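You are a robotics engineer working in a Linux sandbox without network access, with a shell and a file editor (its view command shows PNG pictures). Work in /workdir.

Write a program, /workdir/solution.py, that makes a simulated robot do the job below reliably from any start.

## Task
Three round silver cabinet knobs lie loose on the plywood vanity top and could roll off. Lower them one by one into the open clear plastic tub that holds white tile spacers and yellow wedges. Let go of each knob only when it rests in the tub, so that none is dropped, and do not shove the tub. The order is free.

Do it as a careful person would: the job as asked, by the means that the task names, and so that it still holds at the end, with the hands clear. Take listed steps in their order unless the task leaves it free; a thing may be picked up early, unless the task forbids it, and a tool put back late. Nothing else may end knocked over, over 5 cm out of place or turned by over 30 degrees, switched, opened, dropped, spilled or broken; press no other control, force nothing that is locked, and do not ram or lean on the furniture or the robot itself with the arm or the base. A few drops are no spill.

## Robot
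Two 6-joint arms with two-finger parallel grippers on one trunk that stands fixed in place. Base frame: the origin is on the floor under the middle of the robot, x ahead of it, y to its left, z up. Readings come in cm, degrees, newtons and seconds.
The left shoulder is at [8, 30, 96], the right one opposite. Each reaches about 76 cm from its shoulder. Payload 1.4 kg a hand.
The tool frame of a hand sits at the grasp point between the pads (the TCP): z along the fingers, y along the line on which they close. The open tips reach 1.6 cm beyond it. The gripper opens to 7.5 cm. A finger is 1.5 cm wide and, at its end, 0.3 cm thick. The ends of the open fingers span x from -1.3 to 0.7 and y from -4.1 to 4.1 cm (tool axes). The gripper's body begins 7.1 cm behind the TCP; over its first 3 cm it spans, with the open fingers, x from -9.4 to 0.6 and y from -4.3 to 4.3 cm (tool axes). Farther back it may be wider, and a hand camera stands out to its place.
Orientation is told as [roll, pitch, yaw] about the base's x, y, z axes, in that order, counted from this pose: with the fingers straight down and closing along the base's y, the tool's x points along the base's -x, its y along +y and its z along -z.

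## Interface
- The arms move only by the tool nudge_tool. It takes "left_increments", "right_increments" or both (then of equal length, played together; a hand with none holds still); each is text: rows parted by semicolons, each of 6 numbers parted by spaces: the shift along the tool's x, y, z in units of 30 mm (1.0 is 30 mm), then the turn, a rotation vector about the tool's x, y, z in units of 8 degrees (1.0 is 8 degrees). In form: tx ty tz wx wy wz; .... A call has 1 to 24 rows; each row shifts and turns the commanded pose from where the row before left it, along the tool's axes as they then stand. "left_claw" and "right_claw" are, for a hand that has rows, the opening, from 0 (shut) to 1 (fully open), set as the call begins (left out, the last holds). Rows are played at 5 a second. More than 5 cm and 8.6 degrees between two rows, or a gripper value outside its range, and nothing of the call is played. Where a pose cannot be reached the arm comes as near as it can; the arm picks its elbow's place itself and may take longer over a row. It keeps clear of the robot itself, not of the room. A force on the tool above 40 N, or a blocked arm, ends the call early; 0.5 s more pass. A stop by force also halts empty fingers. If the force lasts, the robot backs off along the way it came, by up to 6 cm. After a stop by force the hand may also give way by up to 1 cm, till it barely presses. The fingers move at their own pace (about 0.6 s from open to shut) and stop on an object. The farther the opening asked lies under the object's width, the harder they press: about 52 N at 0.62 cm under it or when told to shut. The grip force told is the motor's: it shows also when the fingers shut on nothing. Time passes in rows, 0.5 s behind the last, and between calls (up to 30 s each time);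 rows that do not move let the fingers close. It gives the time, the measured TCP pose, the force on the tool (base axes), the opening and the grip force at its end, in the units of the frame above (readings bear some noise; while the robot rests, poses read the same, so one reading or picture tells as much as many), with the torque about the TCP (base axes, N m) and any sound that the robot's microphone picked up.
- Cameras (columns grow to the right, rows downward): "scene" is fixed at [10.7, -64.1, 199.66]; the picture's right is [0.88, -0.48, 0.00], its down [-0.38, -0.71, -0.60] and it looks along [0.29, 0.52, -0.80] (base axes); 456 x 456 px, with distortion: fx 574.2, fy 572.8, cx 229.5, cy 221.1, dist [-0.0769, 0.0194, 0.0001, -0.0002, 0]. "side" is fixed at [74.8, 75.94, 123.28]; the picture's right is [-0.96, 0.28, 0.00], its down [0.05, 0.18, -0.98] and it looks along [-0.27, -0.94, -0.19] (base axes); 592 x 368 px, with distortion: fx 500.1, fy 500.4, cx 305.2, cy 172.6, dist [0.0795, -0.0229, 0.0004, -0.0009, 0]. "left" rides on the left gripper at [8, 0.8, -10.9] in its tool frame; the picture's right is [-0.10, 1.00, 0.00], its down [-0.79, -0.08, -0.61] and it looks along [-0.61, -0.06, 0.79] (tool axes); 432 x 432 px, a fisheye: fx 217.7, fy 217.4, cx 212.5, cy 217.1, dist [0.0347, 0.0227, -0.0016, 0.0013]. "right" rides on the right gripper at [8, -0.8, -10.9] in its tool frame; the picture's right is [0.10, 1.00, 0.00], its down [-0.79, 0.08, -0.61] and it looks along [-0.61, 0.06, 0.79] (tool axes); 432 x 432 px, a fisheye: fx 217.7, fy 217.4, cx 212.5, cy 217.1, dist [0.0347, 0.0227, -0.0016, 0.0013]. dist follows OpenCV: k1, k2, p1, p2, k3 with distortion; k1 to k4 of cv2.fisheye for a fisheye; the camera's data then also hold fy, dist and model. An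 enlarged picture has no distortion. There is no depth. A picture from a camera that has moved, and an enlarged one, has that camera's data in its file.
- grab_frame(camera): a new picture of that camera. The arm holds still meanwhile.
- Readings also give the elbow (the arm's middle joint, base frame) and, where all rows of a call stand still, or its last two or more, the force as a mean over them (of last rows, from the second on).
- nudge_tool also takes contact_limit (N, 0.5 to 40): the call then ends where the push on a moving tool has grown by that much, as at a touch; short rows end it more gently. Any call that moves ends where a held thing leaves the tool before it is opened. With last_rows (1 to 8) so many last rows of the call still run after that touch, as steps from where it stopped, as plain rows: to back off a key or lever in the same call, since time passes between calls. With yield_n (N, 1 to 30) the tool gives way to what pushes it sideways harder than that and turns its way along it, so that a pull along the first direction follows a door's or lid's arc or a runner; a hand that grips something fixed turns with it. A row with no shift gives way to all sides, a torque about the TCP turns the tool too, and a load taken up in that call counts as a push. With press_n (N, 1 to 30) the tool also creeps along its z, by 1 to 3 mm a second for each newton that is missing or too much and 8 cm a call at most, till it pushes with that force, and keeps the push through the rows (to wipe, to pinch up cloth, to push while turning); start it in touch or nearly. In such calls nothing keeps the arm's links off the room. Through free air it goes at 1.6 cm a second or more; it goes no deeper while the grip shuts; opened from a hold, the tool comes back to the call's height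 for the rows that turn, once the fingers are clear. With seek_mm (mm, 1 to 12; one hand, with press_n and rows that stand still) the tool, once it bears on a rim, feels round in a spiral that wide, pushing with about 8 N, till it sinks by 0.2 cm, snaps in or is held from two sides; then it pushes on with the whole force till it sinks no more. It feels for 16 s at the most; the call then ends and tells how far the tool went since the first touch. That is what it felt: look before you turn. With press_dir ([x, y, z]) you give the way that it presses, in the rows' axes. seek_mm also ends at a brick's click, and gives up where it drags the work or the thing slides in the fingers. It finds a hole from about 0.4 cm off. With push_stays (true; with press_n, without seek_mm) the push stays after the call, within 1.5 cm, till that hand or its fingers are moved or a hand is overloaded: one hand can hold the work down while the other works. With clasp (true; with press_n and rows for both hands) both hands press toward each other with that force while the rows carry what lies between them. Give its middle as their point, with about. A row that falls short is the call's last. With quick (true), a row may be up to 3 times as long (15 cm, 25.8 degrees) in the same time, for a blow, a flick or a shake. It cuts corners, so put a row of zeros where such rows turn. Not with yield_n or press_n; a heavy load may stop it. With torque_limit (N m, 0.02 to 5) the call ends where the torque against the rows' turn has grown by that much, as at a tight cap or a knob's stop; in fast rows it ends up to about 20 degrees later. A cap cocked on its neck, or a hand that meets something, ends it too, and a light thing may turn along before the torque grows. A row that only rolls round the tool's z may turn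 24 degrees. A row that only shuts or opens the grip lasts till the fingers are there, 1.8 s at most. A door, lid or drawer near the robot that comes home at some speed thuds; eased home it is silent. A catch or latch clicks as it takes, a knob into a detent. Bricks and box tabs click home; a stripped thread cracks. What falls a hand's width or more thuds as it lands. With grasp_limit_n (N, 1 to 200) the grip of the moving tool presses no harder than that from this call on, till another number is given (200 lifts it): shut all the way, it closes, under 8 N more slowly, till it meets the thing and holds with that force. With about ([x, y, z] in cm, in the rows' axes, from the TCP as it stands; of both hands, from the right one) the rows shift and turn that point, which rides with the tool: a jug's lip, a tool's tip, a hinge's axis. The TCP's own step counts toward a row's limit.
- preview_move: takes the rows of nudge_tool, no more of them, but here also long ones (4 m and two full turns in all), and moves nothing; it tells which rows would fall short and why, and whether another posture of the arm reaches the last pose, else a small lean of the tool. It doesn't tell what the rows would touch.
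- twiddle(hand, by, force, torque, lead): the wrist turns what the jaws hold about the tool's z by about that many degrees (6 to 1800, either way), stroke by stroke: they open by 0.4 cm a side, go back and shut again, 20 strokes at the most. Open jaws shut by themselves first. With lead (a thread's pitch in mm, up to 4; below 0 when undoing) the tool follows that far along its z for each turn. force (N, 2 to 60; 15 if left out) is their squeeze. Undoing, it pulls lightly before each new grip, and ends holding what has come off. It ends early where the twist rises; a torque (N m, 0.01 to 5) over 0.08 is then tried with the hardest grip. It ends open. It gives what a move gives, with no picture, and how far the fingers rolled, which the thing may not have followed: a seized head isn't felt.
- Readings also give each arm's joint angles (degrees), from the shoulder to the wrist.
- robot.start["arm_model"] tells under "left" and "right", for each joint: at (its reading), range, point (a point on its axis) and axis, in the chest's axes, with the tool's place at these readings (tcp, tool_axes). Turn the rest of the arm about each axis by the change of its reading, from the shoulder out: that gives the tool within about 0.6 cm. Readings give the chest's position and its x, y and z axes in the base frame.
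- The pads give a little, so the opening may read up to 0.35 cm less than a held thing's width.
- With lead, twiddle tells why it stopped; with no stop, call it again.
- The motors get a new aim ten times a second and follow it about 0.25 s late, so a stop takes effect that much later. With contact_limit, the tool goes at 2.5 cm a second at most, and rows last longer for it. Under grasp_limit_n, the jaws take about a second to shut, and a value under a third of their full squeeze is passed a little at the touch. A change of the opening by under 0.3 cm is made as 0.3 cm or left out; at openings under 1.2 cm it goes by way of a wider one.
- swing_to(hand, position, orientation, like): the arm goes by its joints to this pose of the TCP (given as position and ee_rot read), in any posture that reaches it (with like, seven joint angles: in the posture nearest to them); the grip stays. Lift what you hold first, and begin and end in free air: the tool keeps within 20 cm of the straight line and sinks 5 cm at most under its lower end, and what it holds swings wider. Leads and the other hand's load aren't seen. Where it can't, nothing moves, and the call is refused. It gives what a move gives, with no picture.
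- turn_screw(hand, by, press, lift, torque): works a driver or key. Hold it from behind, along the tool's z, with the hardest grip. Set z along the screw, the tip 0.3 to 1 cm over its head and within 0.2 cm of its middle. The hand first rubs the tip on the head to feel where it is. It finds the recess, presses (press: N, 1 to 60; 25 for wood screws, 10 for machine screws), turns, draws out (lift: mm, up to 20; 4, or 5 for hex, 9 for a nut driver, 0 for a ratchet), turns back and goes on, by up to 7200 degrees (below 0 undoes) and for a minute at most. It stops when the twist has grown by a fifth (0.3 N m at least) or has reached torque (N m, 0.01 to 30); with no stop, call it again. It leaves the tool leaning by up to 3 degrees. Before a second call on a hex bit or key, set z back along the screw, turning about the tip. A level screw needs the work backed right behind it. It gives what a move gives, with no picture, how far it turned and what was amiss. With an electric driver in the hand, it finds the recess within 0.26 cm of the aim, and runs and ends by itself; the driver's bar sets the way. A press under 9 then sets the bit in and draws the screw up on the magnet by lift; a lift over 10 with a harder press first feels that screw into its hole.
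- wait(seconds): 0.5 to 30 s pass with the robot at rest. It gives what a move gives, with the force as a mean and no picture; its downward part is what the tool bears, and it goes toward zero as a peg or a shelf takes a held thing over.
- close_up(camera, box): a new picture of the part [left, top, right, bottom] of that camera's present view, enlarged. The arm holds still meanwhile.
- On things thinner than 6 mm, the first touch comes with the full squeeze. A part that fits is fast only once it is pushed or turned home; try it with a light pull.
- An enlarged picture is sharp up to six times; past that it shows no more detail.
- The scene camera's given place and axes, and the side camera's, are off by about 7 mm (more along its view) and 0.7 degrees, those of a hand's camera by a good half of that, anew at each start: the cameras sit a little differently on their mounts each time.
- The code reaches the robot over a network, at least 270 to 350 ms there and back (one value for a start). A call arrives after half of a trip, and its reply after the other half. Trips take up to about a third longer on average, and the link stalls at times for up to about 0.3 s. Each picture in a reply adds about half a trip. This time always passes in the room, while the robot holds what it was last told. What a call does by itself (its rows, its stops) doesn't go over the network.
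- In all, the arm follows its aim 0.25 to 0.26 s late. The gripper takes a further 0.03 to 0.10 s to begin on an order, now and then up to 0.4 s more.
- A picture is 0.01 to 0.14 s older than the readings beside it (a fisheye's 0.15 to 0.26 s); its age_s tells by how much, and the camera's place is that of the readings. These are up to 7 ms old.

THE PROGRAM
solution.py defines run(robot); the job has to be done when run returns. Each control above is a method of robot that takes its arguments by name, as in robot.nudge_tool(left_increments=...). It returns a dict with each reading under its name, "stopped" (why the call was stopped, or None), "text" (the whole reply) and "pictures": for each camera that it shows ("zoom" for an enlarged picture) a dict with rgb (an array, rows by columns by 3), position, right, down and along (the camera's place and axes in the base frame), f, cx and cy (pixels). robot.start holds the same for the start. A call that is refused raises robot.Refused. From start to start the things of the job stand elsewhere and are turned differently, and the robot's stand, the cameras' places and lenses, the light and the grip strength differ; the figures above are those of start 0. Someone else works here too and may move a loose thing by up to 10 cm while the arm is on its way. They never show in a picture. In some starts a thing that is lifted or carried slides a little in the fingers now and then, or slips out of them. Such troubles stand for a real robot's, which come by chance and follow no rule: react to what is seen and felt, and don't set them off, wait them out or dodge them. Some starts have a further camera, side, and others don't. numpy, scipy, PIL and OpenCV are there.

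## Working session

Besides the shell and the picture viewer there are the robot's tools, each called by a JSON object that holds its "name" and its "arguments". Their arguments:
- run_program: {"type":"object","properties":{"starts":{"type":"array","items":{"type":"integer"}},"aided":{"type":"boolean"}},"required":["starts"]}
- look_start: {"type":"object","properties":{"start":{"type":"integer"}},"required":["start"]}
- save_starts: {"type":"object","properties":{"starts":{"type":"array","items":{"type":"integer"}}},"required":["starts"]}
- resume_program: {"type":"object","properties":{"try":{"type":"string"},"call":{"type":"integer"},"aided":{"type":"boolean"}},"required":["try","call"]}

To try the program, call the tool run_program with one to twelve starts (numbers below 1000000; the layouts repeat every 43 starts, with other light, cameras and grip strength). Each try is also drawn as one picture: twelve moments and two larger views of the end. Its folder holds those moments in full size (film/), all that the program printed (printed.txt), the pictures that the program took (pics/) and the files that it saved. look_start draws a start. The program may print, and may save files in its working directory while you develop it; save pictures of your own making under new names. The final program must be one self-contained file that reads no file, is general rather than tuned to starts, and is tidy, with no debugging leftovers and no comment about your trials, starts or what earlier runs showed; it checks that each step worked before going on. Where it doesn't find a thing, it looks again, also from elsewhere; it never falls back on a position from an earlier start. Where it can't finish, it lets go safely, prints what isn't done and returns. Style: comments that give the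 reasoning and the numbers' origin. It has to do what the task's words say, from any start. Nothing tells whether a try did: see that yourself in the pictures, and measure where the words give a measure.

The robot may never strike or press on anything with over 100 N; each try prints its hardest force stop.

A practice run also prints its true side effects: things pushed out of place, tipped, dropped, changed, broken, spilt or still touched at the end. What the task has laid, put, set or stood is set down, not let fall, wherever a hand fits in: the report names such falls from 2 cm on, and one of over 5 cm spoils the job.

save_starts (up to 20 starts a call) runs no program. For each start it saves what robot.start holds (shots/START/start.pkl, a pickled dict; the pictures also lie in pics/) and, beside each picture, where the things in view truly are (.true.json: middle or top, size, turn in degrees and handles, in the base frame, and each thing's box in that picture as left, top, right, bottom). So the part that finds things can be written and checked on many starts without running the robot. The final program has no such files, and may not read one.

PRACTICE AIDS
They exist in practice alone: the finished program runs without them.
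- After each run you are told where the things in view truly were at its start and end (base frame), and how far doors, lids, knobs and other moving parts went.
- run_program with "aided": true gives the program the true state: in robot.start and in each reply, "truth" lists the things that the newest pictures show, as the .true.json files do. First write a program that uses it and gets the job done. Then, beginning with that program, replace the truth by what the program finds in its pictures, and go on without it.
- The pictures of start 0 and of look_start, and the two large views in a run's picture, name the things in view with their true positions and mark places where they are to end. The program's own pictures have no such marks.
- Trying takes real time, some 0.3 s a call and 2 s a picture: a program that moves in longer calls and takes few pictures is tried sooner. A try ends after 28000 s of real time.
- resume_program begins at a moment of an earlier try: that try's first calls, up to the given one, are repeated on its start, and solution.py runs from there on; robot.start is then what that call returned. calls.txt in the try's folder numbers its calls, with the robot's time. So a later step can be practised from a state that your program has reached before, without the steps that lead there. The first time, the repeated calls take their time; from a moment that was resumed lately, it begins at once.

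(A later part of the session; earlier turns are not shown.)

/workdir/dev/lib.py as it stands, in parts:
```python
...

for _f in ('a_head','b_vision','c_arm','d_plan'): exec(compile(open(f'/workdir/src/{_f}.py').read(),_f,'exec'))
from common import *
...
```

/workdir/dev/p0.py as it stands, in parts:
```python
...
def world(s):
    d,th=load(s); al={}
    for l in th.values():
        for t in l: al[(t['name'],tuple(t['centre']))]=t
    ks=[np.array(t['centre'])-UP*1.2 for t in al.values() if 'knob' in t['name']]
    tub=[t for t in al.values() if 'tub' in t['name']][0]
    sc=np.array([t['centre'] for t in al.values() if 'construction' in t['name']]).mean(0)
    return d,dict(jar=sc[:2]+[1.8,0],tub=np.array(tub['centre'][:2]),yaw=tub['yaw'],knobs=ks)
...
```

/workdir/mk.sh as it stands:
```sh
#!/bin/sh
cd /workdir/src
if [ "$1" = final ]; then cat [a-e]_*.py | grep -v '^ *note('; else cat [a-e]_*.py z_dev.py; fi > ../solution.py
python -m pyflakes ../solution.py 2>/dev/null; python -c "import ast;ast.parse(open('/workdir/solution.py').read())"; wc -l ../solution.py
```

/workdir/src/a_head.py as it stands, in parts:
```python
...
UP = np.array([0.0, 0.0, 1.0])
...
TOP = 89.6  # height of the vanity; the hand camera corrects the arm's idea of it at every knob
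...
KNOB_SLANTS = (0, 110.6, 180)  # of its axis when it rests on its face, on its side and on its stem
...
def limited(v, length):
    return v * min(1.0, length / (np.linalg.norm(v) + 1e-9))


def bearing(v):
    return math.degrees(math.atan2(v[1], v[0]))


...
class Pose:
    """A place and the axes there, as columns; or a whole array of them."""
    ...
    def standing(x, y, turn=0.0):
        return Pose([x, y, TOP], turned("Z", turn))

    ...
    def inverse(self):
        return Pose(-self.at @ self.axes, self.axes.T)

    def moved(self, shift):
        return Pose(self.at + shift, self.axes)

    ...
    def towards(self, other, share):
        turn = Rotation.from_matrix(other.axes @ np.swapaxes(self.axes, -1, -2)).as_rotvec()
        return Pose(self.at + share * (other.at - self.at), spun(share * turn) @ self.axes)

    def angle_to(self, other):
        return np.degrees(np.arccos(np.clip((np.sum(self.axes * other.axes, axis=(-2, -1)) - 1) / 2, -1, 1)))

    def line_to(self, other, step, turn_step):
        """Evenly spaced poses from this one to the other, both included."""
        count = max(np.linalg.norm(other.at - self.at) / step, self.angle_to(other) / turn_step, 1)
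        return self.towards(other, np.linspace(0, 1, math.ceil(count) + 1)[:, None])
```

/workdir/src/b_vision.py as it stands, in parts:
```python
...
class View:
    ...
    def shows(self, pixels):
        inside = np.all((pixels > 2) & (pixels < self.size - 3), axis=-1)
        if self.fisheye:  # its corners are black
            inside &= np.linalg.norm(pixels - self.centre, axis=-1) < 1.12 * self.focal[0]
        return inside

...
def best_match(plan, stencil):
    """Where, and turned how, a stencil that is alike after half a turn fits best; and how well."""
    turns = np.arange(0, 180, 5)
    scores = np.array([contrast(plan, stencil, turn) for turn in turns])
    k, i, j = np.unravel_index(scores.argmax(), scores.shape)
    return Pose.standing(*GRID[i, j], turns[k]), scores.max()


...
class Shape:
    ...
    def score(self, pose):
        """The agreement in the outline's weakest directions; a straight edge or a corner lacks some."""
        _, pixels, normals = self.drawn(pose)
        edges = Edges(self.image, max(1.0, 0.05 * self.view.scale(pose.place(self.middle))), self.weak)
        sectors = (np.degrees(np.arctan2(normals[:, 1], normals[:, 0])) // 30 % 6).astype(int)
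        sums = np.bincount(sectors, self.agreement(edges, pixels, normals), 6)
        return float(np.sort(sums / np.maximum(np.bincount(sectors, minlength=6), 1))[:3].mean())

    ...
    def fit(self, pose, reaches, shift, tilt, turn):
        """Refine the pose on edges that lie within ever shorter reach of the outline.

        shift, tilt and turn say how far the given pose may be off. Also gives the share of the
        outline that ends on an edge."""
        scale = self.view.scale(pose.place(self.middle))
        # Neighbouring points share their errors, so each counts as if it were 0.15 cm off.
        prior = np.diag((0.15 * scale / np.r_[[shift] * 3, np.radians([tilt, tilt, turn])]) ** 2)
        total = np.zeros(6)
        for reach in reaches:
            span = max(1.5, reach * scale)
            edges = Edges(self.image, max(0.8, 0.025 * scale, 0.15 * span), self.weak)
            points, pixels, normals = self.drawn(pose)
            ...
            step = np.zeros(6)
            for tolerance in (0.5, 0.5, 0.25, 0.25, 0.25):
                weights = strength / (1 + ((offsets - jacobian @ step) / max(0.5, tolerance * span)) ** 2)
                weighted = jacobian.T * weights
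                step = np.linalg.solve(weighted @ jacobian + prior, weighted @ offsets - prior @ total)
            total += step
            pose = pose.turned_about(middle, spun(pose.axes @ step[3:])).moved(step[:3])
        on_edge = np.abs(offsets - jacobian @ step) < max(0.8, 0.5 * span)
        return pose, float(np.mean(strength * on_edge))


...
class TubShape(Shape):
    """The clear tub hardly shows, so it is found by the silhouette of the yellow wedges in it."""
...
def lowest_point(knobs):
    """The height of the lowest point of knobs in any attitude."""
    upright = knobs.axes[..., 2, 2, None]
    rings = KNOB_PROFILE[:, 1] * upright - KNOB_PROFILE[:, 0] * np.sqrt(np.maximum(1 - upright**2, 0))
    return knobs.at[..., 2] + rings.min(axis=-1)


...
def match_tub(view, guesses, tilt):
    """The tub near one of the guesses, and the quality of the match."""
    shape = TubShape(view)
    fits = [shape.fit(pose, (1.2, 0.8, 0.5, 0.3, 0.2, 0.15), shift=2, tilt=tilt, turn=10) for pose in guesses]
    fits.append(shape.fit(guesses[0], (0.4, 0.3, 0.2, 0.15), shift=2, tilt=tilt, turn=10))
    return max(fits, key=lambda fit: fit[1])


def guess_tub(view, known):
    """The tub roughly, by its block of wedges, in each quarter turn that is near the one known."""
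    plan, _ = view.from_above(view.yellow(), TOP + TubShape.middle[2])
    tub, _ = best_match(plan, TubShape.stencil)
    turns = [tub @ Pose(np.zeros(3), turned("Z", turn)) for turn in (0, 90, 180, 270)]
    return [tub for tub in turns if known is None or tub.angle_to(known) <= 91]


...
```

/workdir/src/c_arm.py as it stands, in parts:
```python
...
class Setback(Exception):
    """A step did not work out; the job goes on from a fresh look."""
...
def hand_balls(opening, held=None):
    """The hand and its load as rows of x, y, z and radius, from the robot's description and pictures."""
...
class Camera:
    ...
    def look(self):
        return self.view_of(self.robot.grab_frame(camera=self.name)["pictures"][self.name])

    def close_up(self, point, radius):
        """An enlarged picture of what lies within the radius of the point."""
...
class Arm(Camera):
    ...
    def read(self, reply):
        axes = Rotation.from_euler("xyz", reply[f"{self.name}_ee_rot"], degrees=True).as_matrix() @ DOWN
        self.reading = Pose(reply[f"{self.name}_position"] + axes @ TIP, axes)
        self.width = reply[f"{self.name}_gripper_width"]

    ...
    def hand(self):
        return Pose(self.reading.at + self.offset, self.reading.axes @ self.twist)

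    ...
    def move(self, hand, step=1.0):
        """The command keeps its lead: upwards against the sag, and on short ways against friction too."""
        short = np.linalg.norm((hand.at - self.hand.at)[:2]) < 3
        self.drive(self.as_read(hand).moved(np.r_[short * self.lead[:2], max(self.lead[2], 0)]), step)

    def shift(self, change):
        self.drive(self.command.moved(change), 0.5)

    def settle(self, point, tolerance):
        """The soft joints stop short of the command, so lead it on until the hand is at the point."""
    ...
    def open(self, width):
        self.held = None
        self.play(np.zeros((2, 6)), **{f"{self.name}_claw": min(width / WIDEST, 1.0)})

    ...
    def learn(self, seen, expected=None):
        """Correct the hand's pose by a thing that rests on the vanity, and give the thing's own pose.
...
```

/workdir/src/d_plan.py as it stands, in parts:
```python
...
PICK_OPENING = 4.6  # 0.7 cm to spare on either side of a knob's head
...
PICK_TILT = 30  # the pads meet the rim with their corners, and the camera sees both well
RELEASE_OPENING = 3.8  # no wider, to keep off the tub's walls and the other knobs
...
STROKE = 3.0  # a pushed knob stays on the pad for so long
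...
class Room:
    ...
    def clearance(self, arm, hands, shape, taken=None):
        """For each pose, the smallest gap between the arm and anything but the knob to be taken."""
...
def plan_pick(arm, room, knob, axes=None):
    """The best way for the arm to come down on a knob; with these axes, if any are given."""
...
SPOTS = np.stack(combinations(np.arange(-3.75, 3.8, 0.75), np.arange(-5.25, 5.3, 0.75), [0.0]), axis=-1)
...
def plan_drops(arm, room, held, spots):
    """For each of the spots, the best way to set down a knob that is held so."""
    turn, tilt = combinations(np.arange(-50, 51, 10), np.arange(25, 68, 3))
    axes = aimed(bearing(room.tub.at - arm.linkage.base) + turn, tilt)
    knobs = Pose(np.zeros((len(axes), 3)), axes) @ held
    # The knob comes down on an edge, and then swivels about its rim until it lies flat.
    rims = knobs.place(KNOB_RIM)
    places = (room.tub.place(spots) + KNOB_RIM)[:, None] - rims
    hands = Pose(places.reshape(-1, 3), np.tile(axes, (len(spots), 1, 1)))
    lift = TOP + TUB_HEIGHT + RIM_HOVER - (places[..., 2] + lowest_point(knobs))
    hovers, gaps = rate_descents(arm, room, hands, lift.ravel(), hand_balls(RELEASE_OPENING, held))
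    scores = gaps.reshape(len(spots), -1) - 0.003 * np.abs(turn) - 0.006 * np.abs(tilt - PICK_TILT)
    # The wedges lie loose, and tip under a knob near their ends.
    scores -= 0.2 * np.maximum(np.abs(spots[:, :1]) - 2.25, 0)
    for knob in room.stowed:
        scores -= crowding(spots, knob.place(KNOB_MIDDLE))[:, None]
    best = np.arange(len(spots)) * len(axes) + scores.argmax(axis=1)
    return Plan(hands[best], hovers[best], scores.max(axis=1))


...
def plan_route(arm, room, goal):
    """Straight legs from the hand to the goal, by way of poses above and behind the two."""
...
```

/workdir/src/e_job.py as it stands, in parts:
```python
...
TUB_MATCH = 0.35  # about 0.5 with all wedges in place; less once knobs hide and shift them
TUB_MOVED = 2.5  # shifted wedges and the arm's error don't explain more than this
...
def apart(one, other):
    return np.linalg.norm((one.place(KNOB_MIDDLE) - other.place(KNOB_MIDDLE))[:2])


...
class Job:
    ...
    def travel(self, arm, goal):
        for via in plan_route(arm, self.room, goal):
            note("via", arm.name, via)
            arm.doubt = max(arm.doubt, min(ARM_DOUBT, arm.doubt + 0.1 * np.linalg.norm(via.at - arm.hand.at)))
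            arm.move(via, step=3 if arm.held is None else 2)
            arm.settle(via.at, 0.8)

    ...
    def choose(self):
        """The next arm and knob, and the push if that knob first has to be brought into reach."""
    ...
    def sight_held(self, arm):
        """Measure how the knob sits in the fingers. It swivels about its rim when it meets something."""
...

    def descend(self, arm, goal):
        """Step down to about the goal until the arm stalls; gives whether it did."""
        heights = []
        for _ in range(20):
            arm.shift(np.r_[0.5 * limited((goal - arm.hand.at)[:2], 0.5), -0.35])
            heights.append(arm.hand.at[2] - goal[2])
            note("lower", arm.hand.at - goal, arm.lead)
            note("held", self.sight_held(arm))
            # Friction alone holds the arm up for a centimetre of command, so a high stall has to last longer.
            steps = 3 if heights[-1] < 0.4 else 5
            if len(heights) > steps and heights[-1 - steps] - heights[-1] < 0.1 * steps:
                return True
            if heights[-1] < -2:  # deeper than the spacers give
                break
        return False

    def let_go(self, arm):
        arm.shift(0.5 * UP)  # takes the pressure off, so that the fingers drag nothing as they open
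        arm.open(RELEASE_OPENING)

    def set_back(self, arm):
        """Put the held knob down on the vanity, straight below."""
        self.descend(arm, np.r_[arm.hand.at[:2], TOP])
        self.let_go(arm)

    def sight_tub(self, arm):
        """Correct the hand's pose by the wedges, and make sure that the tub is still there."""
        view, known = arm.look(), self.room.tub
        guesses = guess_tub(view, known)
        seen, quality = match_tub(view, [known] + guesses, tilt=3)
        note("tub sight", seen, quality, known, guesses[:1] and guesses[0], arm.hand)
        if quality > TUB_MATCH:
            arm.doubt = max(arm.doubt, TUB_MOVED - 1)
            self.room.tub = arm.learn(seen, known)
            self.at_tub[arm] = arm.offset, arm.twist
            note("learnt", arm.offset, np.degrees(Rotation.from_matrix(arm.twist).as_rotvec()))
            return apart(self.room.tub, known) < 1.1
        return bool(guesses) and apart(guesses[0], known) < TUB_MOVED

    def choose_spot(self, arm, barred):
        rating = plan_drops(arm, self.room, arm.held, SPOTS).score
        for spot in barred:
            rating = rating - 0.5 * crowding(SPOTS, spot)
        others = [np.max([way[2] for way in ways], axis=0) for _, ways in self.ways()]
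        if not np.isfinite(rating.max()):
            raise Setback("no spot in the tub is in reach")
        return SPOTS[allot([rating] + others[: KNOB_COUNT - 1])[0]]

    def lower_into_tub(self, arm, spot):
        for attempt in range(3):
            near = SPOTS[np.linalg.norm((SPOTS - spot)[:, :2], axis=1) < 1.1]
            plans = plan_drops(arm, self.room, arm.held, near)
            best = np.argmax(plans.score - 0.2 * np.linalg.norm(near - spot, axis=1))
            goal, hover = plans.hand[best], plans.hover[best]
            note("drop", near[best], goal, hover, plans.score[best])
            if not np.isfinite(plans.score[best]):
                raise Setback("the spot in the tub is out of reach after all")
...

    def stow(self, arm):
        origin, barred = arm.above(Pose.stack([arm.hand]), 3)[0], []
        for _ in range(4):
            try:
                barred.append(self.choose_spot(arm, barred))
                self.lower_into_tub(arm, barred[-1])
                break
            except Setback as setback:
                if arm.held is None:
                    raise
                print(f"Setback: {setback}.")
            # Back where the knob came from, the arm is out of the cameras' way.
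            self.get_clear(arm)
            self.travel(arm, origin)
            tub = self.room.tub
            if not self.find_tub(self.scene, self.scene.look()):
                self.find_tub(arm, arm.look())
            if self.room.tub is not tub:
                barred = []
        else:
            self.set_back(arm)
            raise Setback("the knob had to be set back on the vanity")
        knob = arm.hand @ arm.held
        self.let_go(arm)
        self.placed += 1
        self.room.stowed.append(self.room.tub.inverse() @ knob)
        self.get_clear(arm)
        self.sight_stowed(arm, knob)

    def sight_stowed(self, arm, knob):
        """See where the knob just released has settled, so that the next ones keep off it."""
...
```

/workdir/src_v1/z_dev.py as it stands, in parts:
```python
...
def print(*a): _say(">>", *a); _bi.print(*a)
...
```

View /workdir/v/a.png

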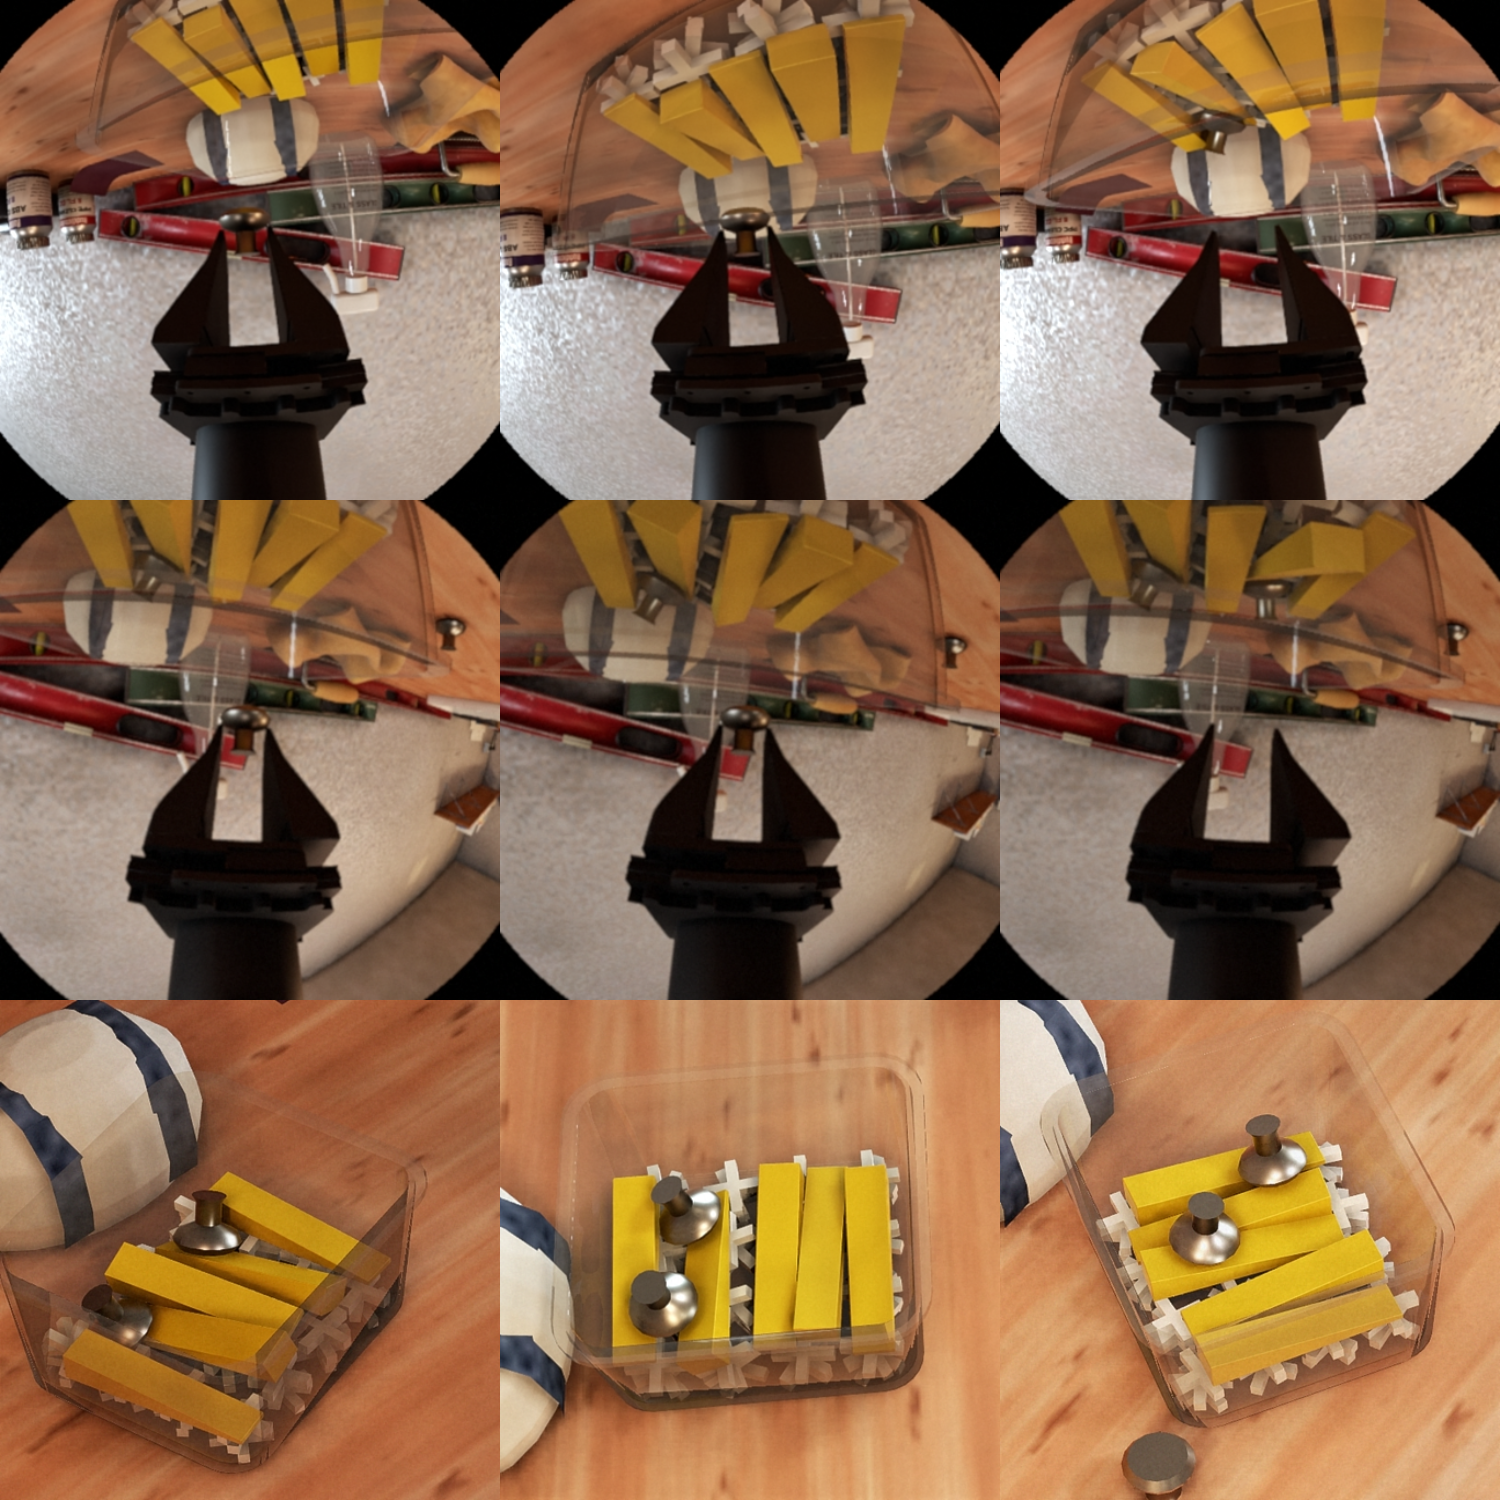

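```bash
cd /workdir; cat > dev/ed.py <<'E'
def sub(p,old,new):
    p='/workdir/src/'+p; s=open(p).read(); assert s.count(old)==1,(p,old,s.count(old)); open(p,'w').write(s.replace(old,new))
def between(p,a,b,new):
    p='/workdir/src/'+p; s=open(p).read(); assert s.count(a)==1,(a,s.count(a)); i=s.index(a); j=s.index(b,i) if b else len(s); open(p,'w').write(s[:i]+new+s[j:])
A,B,C,D,E='a_head.py','b_vision.py','c_arm.py','d_plan.py','e_job.py'
E
cd dev; python - <<'E'
from ed import *
sub(B,'''    tub, _ = best_match(plan, TubShape.stencil)
''','''    tub, score = best_match(plan, TubShape.stencil)
    if score < 0.2:  # the wedges score 0.3 to 0.75, the yellow cloth up to 0.13
        return []
''')
sub(B,'''        return pose, float(np.mean(strength * on_edge))''','''        return pose, float(np.mean(strength * on_edge) / max(self.view.shows(pixels).mean(), 0.6))''')
sub(B,'''Also gives the share of the
        outline that ends on an edge."""''','''Also gives the share of the
        outline in view that ends on an edge."""''')
sub(D,'''    scores = gaps.reshape(len(spots), -1) - 0.003 * np.abs(turn) - 0.006 * np.abs(tilt - PICK_TILT)
''','''    # At a slant of 25 degrees it swivels plainly and with little force.
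    slant = np.abs(np.degrees(np.arccos(np.clip(knobs.axes[:, 2, 2, None], -1, 1))) - KNOB_SLANTS).min(axis=1)
    scores = gaps.reshape(len(spots), -1) - 0.003 * np.abs(turn) - 0.01 * np.abs(slant - 25)
''')
between(E,'    def descend','    def let_go','''    def descend(self, arm, goal, floor):
        """Step down towards the goal until the held knob rests at about the floor's height.

        The force readings are too coarse to feel that. But the knob swivels in the fingers at the
        first touch, and failing that the arm stalls."""
        self.sight_held(arm)
        free, heights = arm.held, [arm.hand.at[2]]
        for _ in range(25):
            arm.shift(np.r_[0.5 * limited((goal - arm.hand.at)[:2], 0.5), -0.25])
            heights.append(arm.hand.at[2])
            self.sight_held(arm)
            gap = lowest_point(arm.hand @ arm.held) - floor
            swivel = np.degrees(np.arccos(min(arm.held.axes[:, 2] @ free.axes[:, 2], 1)))
            note("lower", arm.hand.at - goal, arm.lead, gap, swivel)
            # Friction alone holds the arm up for a centimetre of command, so a high stall has to last longer.
            steps = 4 if gap < 0.1 else 7
            stalled = len(heights) > steps and heights[-1 - steps] - heights[-1] < 0.07 * steps
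            if stalled or (swivel > 8 and gap < 0.8):
                return gap < 0.8
            if gap < -2:  # deeper than the spacers give
                break
        return False

''')
sub(E,'''        arm.shift(0.5 * UP)  # takes the pressure off, so that the fingers drag nothing as they open
''','')
sub(E,'''    def let_go(self, arm):
        arm.open(RELEASE_OPENING)

''','')
sub(E,'''        self.descend(arm, np.r_[arm.hand.at[:2], TOP])
        self.let_go(arm)
''','''        self.descend(arm, arm.hand.at, TOP)
        arm.open(PICK_OPENING)
''')
sub(E,"        self.let_go(arm)\n","        arm.open(RELEASE_OPENING)\n")
between(E,'    def sight_tub','    def choose_spot','''    def sight_tub(self, arm):
        """Correct the hand's pose by the wedges, if they are seen well where they are expected."""
        seen, quality = match_tub(arm.look(), [self.room.tub], tilt=3)
        note("tub sight", seen, quality, self.room.tub, arm.hand)
        if quality < TUB_MATCH or apart(seen, self.room.tub) > TUB_MOVED:
            return False
        arm.doubt = TUB_MOVED
        self.room.tub = arm.learn(seen, self.room.tub)
        self.at_tub[arm] = arm.offset, arm.twist
        note("learnt", arm.offset, np.degrees(Rotation.from_matrix(arm.twist).as_rotvec()))
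        return True

    def tub_stayed(self):
        guesses = guess_tub(self.scene.look(), self.room.tub)
        note("stayed", guesses[:1] and guesses[0])
        return bool(guesses) and apart(guesses[0], self.room.tub) < TUB_MOVED

''')
between(E,'    def lower_into_tub','    def stow','''    def lower_into_tub(self, arm, spot, tub_checked):
        for attempt in range(3):
            near = SPOTS[np.linalg.norm((SPOTS - spot)[:, :2], axis=1) < 1.1]
            plans = plan_drops(arm, self.room, arm.held, near)
            best = np.argmax(plans.score - 0.2 * np.linalg.norm(near - spot, axis=1))
            goal, hover = plans.hand[best], plans.hover[best]
            note("drop", near[best], goal, hover, plans.score[best])
            if not np.isfinite(plans.score[best]):
                raise Setback("the spot in the tub is out of reach after all")
            if attempt and np.linalg.norm(hover.at - arm.hand.at) < 1.5 and hover.angle_to(arm.hand) < 12:
                break
            if attempt == 0 and arm in self.at_tub:
                arm.offset, arm.twist = self.at_tub[arm]
            self.travel(arm, hover)
            self.sight_held(arm)
            if not (self.sight_tub(arm) or tub_checked or self.tub_stayed()):
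                raise Setback("the tub is not seen where it was")
        for share in (0.9, 0.6, 0.35):
            arm.move(goal.towards(hover, share), step=0.7)
            arm.settle(np.r_[goal.at[:2], arm.hand.at[2]], 0.25)
            if share < 0.9:
                self.sight_tub(arm)
        floor = TOP + near[best][2]
        gap = lowest_point(Pose(arm.hand.at, goal.axes) @ arm.held) - floor
        arm.move(Pose(np.r_[goal.at[:2], arm.hand.at[2] - max(gap - 1.0, 0)], goal.axes), step=0.5)
        if not self.descend(arm, goal.at, floor):
            raise Setback("the knob did not come to rest on the wedges")

''')
sub(E,"self.lower_into_tub(arm, barred[-1])","self.lower_into_tub(arm, barred[-1], tub_checked=len(barred) > 1)")
sub(E,'''        self.sight_stowed(arm, knob)
''','''        self.sight_stowed(arm, knob)
        note("look", self.scene.close_up(self.room.tub.at, 11) and 0)
''')
E
cd ..; ./mk.sh; cd dev; cat > t8.py <<'E'
import glob
for _f in ('a_head','b_vision','c_arm','d_plan','e_job'): exec(compile(open(f'/workdir/src/{_f}.py').read(),_f,'exec'))
from common import *
import p0,time,types,sys
np.set_printoptions(precision=2,suppress=True,linewidth=200)
def desc(h): z=h.axes[:,2]; return '%s h%.0f t%.0f'%(h.at,bearing(z),math.degrees(math.acos(-z[2])))
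def note(*a):
    if VERB: print('     ',*[x.at[:2] if isinstance(x,Pose) else x for x in a])
VERB=False
def setup(s):
    d,W=p0.world(s); job=Job(types.SimpleNamespace(start=d)); room=job.room
    room.tub=Pose.standing(*W['tub'],W['yaw']); room.box=Pose.standing(*W['jar'],-88); room.loose=[Pose(k,np.eye(3)) for k in W['knobs']]
    for a in job.arms: a.reading=a.command=a.home
    return job
if __name__=='__main__':
  for s in map(int,sys.argv[1:]):
    job=setup(s); room=job.room; print('start',s,room.tub.at[:2]); t0=time.time()
    for _ in range(6):
        arm,knob,push=job.choose()
        if arm is None: break
        if push: print('   push',arm.name,knob.at[:2],push.way,push.strokes,'%.2f'%push.score); knob.at=knob.at+push.way*STROKE*push.strokes; continue
        p=plan_pick(arm,room,knob); arm.reading=arm.home; arm.width=4.6; r=plan_route(arm,room,p.hover); room.loose.remove(knob); arm.held=p.hand.inverse()@knob
        spot=job.choose_spot(arm,[]); q=plan_drops(arm,room,arm.held,spot[None]); h=q.hand[0]
        c=room.clearance(arm,h.line_to(q.hover[0],0.5,3),hand_balls(3.8,arm.held)).min()
        arm.reading=p.hand.moved(1.5*UP); arm.width=2.9; r2=plan_route(arm,room,q.hover[0])
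        print('  ',arm.name,desc(p.hand),'%.2f'%p.score,len(r),'| spot',spot,'t%.0f'%math.degrees(math.acos(-h.axes[2,2])),'%.2f clear %.2f'%(q.score[0],c),len(r2))
        room.stowed.append(Pose(spot,np.eye(3))); arm.held=None; arm.reading=arm.home
    print('   left over',len(room.loose),'%.0f s'%(time.time()-t0))
E
(python t8.py 0 1 2 3 4 5 6 7 8 9 > /tmp/a.txt 2>&1 &  python t8.py 10 11 12 13 14 15 16 17 18 19 > /tmp/b.txt 2>&1; wait); cat /tmp/a.txt /tmp/b.txt
```

```text
1499 ../solution.py
start 0 [66.5  4.9]
   left [ 46.65 -11.05  89.6 ] h-45 t40 2.35 2 | spot [2.25 3.   3.13] t58 0.81 clear 0.91 2
   left [51.9  -1.05 89.6 ] h-27 t38 2.34 1 | spot [0.  0.  2.9] t52 0.46 clear 0.62 2
   left [53.87 18.95 89.6 ] h-13 t30 2.50 1 | spot [-2.25  3.    3.14] t58 0.34 clear 0.46 3
   left over 0 9 s
start 1 [61.5  0.7]
   right [47.3 20.5 89.6] h51 t45 1.85 2 | spot [0.  0.  2.9] t49 0.79 clear 1.09 3
   right [50.27 -3.7  89.6 ] h8 t42 1.96 2 | spot [-2.25  3.    3.14] t55 0.56 clear 0.72 2
   left [55.87 27.41 89.6 ] h-3 t30 2.50 1 | spot [2.25 3.   3.13] t52 0.81 clear 0.87 3
   left over 0 11 s
start 2 [61.2  5.4]
   left [ 47.2 -10.   89.6] h-82 t45 1.66 1 | spot [2.25 0.75 3.18] t49 1.95 clear 2.28 2
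   left [49.17  7.09 89.6 ] h10 t42 2.12 2 | spot [ 1.5  -3.    3.06] t46 0.84 clear 1.06 2
   left [58.17 26.02 89.6 ] h-4 t30 2.50 1 | spot [-1.5  -0.75  3.12] t52 0.45 clear 0.63 3
   left over 0 12 s
start 3 [59.2  7.9]
   left [55.57 34.18 89.6 ] h5 t30 2.50 1 | spot [-1.5  -2.25  3.14] t52 1.73 clear 1.82 3
   left [42.8   9.81 89.6 ] h-29 t30 2.50 1 | spot [-0.75  1.5   2.95] t28 1.45 clear 1.71 3
   left [42.62  0.64 89.6 ] h-39 t30 2.50 1 | spot [ 2.25 -0.75  3.19] t43 1.08 clear 1.25 2
   left over 0 15 s
start 4 [54.1 -3.4]
   left [51.27 26.72 89.6 ] h-4 t30 2.50 1 | spot [2.25 1.5  3.16] t43 2.25 clear 2.40 3
   left [39.47 -8.94 89.6 ] h-64 t40 2.27 2 | spot [ 2.25 -3.    3.16] t49 1.20 clear 1.48 2
   right [46.93 15.12 89.6 ] h48 t37 2.39 2 | spot [-1.5   0.75  2.96] t28 1.12 clear 1.21 2
   left over 0 17 s
start 5 [61.   1.3]
   left [47.5  -1.57 89.6 ] h-15 t38 2.27 1 | spot [-0.75  0.    2.8 ] t43 1.50 clear 1.72 2
   left [41.48 18.37 89.6 ] h-18 t30 2.50 1 | spot [-2.25  3.75  3.11] t49 0.78 clear 0.90 3
   left [45.27 24.53 89.6 ] h-8 t30 2.50 1 | spot [-2.25 -3.75  3.21] t52 0.65 clear 0.80 3
   left over 0 12 s
start 6 [66.4 -0.1]
   push left [56.9 24.5] [-0.26 -0.97 -0.  ] 5 1.85
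   right [48.6 18.8 89.6] h49 t45 1.85 1 | spot [-3.    3.    3.23] t61 0.51 clear 0.75 3
   right [52.94  9.94 89.6 ] h40 t37 2.39 2 | spot [0.75 3.75 3.  ] t61 0.37 clear 0.41 3
   right [53.41 -7.61 89.6 ] h3 t32 2.20 3 | spot [0.75 0.   2.99] t52 0.49 clear 0.58 2
   left over 0 10 s
start 7 [65.4  9.4]
   left [53.93  2.8  89.6 ] h0 t40 2.20 1 | spot [-1.5  -0.75  3.12] t49 1.40 clear 1.62 2
   left [59.47 -4.68 89.6 ] h-25 t42 0.61 2 | spot [-2.25  3.75  3.11] t52 0.62 clear 0.78 3
   left [53.4  19.01 89.6 ] h-28 t30 2.42 1 | spot [-1.5  -4.5   2.96] t55 0.02 clear 0.16 3
   left over 0 9 s
start 8 [59.7  6.2]
   right [41.75 10.13 89.6 ] h48 t30 2.50 2 | spot [2.25 0.75 3.18] t52 1.58 clear 1.64 2
   left [44.15 -4.16 89.6 ] h-72 t35 2.27 2 | spot [-2.25 -1.5   3.24] t43 1.04 clear 1.33 2
   left [43.57 33.88 89.6 ] h6 t30 2.50 1 | spot [ 2.25 -3.    3.16] t55 0.99 clear 1.02 3
   left over 0 13 s
start 9 [63.  -2.4]
   left [59.68 15.56 89.6 ] h-15 t30 2.50 1 | spot [ 3.   -3.    3.25] t58 0.52 clear 0.73 3
   left [ 49.81 -15.53  89.6 ] h-76 t48 1.00 1 | spot [3.75 0.75 3.29] t61 0.45 clear 0.93 2
   right [40.93  2.94 89.6 ] h43 t30 2.50 2 | spot [1.5  3.75 3.1 ] t52 0.53 clear 0.59 3
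   left over 0 11 s
start 10 [55.8  1.8]
   left [ 43.59 -13.97  89.6 ] h-79 t42 1.98 2 | spot [ 0.   -1.5   2.95] t28 1.50 clear 1.64 2
   left [50.38 13.27 89.6 ] h-73 t40 2.09 1 | spot [-1.5   2.25  3.04] t43 1.60 clear 1.91 2
   left [56.1  14.73 89.6 ] h-84 t42 1.98 1 | spot [2.25 1.5  3.16] t49 0.94 clear 1.10 3
   left over 0 16 s
start 11 [56.5  0.7]
   left [42.5 -9.8 89.6] h-77 t45 1.61 2 | spot [-0.75 -0.75  3.02] t34 1.45 clear 1.68 2
   right [45.57  6.81 89.6 ] h-17 t42 2.01 2 | spot [-0.75  3.    2.95] t46 1.31 clear 1.61 2
   left [38.7  11.91 89.6 ] h-29 t30 2.50 1 | spot [ 3.   -0.75  3.28] t49 1.08 clear 1.44 3
   left over 0 14 s
start 12 [60.3  1.4]
   left [ 41.1 -14.1  89.6] h-44 t45 1.81 1 | spot [-2.25 -2.25  3.23] t49 1.42 clear 1.69 2
   right [43.81 -2.14 89.6 ] h36 t30 2.50 2 | spot [ 2.25 -1.5   3.17] t49 1.44 clear 1.53 2
   left [51.27 21.94 89.6 ] h-10 t30 2.50 1 | spot [-3.    2.25  3.23] t55 1.08 clear 1.38 2
   left over 0 13 s
start 13 [64.  -1.2]
   left [ 54.56 -16.29  89.6 ] h-59 t52 -0.27 2 | spot [3.   1.5  3.19] t58 0.42 clear 0.80 2
   push left [63.6 17.9] [-0.71 -0.71 -0.  ] 4 1.61
   right [45.92  0.06 89.6 ] h37 t30 2.50 2 | spot [-3.    3.    3.23] t55 0.66 clear 0.87 3
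   right [55.08  9.4  89.6 ] h24 t43 2.07 2 | spot [-0.75  0.    2.8 ] t46 0.87 clear 1.09 3
   left over 0 12 s
start 14 [ 62.8 -15.2]
   push left [60.3 14.8] [-0.71 -0.71 -0.  ] 3 2.05
   right [46.93  8.04 89.6 ] h43 t30 2.50 2 | spot [ 3.   -2.25  3.11] t49 1.40 clear 1.70 3
   right [48.01  1.06 89.6 ] h36 t30 2.50 2 | spot [3.   2.25 2.47] t46 1.36 clear 1.63 2
   right [53.85  8.37 89.6 ] h39 t37 2.39 2 | spot [0.  0.  2.9] t37 1.35 clear 1.65 2
   left over 0 13 s
start 15 [59.7 -0.3]
   left [58.08 12.41 89.6 ] h-79 t37 2.09 1 | spot [2.25 3.   3.13] t52 1.01 clear 1.18 3
   right [41.74  7.83 89.6 ] h47 t30 2.50 2 | spot [-2.25  3.    3.14] t49 1.03 clear 1.12 3
   right [48.37 -7.3  89.6 ] h6 t42 1.97 3 | spot [0.  0.  2.9] t43 1.14 clear 1.44 2
   left over 0 12 s
start 16 [66.  -7.1]
   push left [51.5 21.1] [-0. -1. -0.] 3 2.05
   right [51.45 12.05 89.6 ] h43 t40 2.35 2 | spot [3.   0.75 3.28] t55 1.05 clear 1.36 2
   right [53.59 -5.68 89.6 ] h-10 t38 2.19 2 | spot [2.25 4.5  3.22] t58 0.24 clear 0.28 2
   right [ 49.38 -13.87  89.6 ] h-55 t42 1.71 2 | spot [ 2.25 -3.    3.16] t55 0.23 clear 0.48 2
   left over 0 11 s
start 17 [59.9 -7. ]
   left [55.28 14.77 89.6 ] h-17 t30 2.50 1 | spot [-3.    0.75  3.15] t55 1.34 clear 1.52 2
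   right [42.71 -2.84 89.6 ] h36 t30 2.50 2 | spot [-1.5  -3.75  3.11] t46 1.02 clear 1.14 2
   right [44.13  3.05 89.6 ] h41 t30 2.50 2 | spot [ 2.25 -2.25  3.02] t49 1.20 clear 1.35 2
   left over 0 12 s
start 18 [58.9  2.8]
   right [42.61 -5.73 89.6 ] h34 t30 2.50 2 | spot [ 1.5  -1.5   3.07] t46 1.84 clear 1.93 2
   left [48.57 29.8  89.6 ] h-0 t30 2.50 1 | spot [-3.   -1.5   3.24] t52 1.44 clear 1.74 3
   left [44.    9.91 89.6 ] h-28 t30 2.50 1 | spot [-2.25  2.25  3.14] t49 0.99 clear 1.20 3
   left over 0 13 s
start 19 [64.3  1.2]
   left [47.18 18.46 89.6 ] h-16 t30 2.50 1 | spot [2.25 1.5  3.16] t52 0.98 clear 1.01 2
   left [47.21  0.53 89.6 ] h-36 t30 2.50 1 | spot [-1.5   3.    3.04] t58 0.57 clear 0.69 2
   left [62.92 11.67 89.6 ] h-63 t47 0.39 1 | spot [-1.5  -0.75  3.12] t49 0.10 clear 0.43 3
   left over 0 9 s
```

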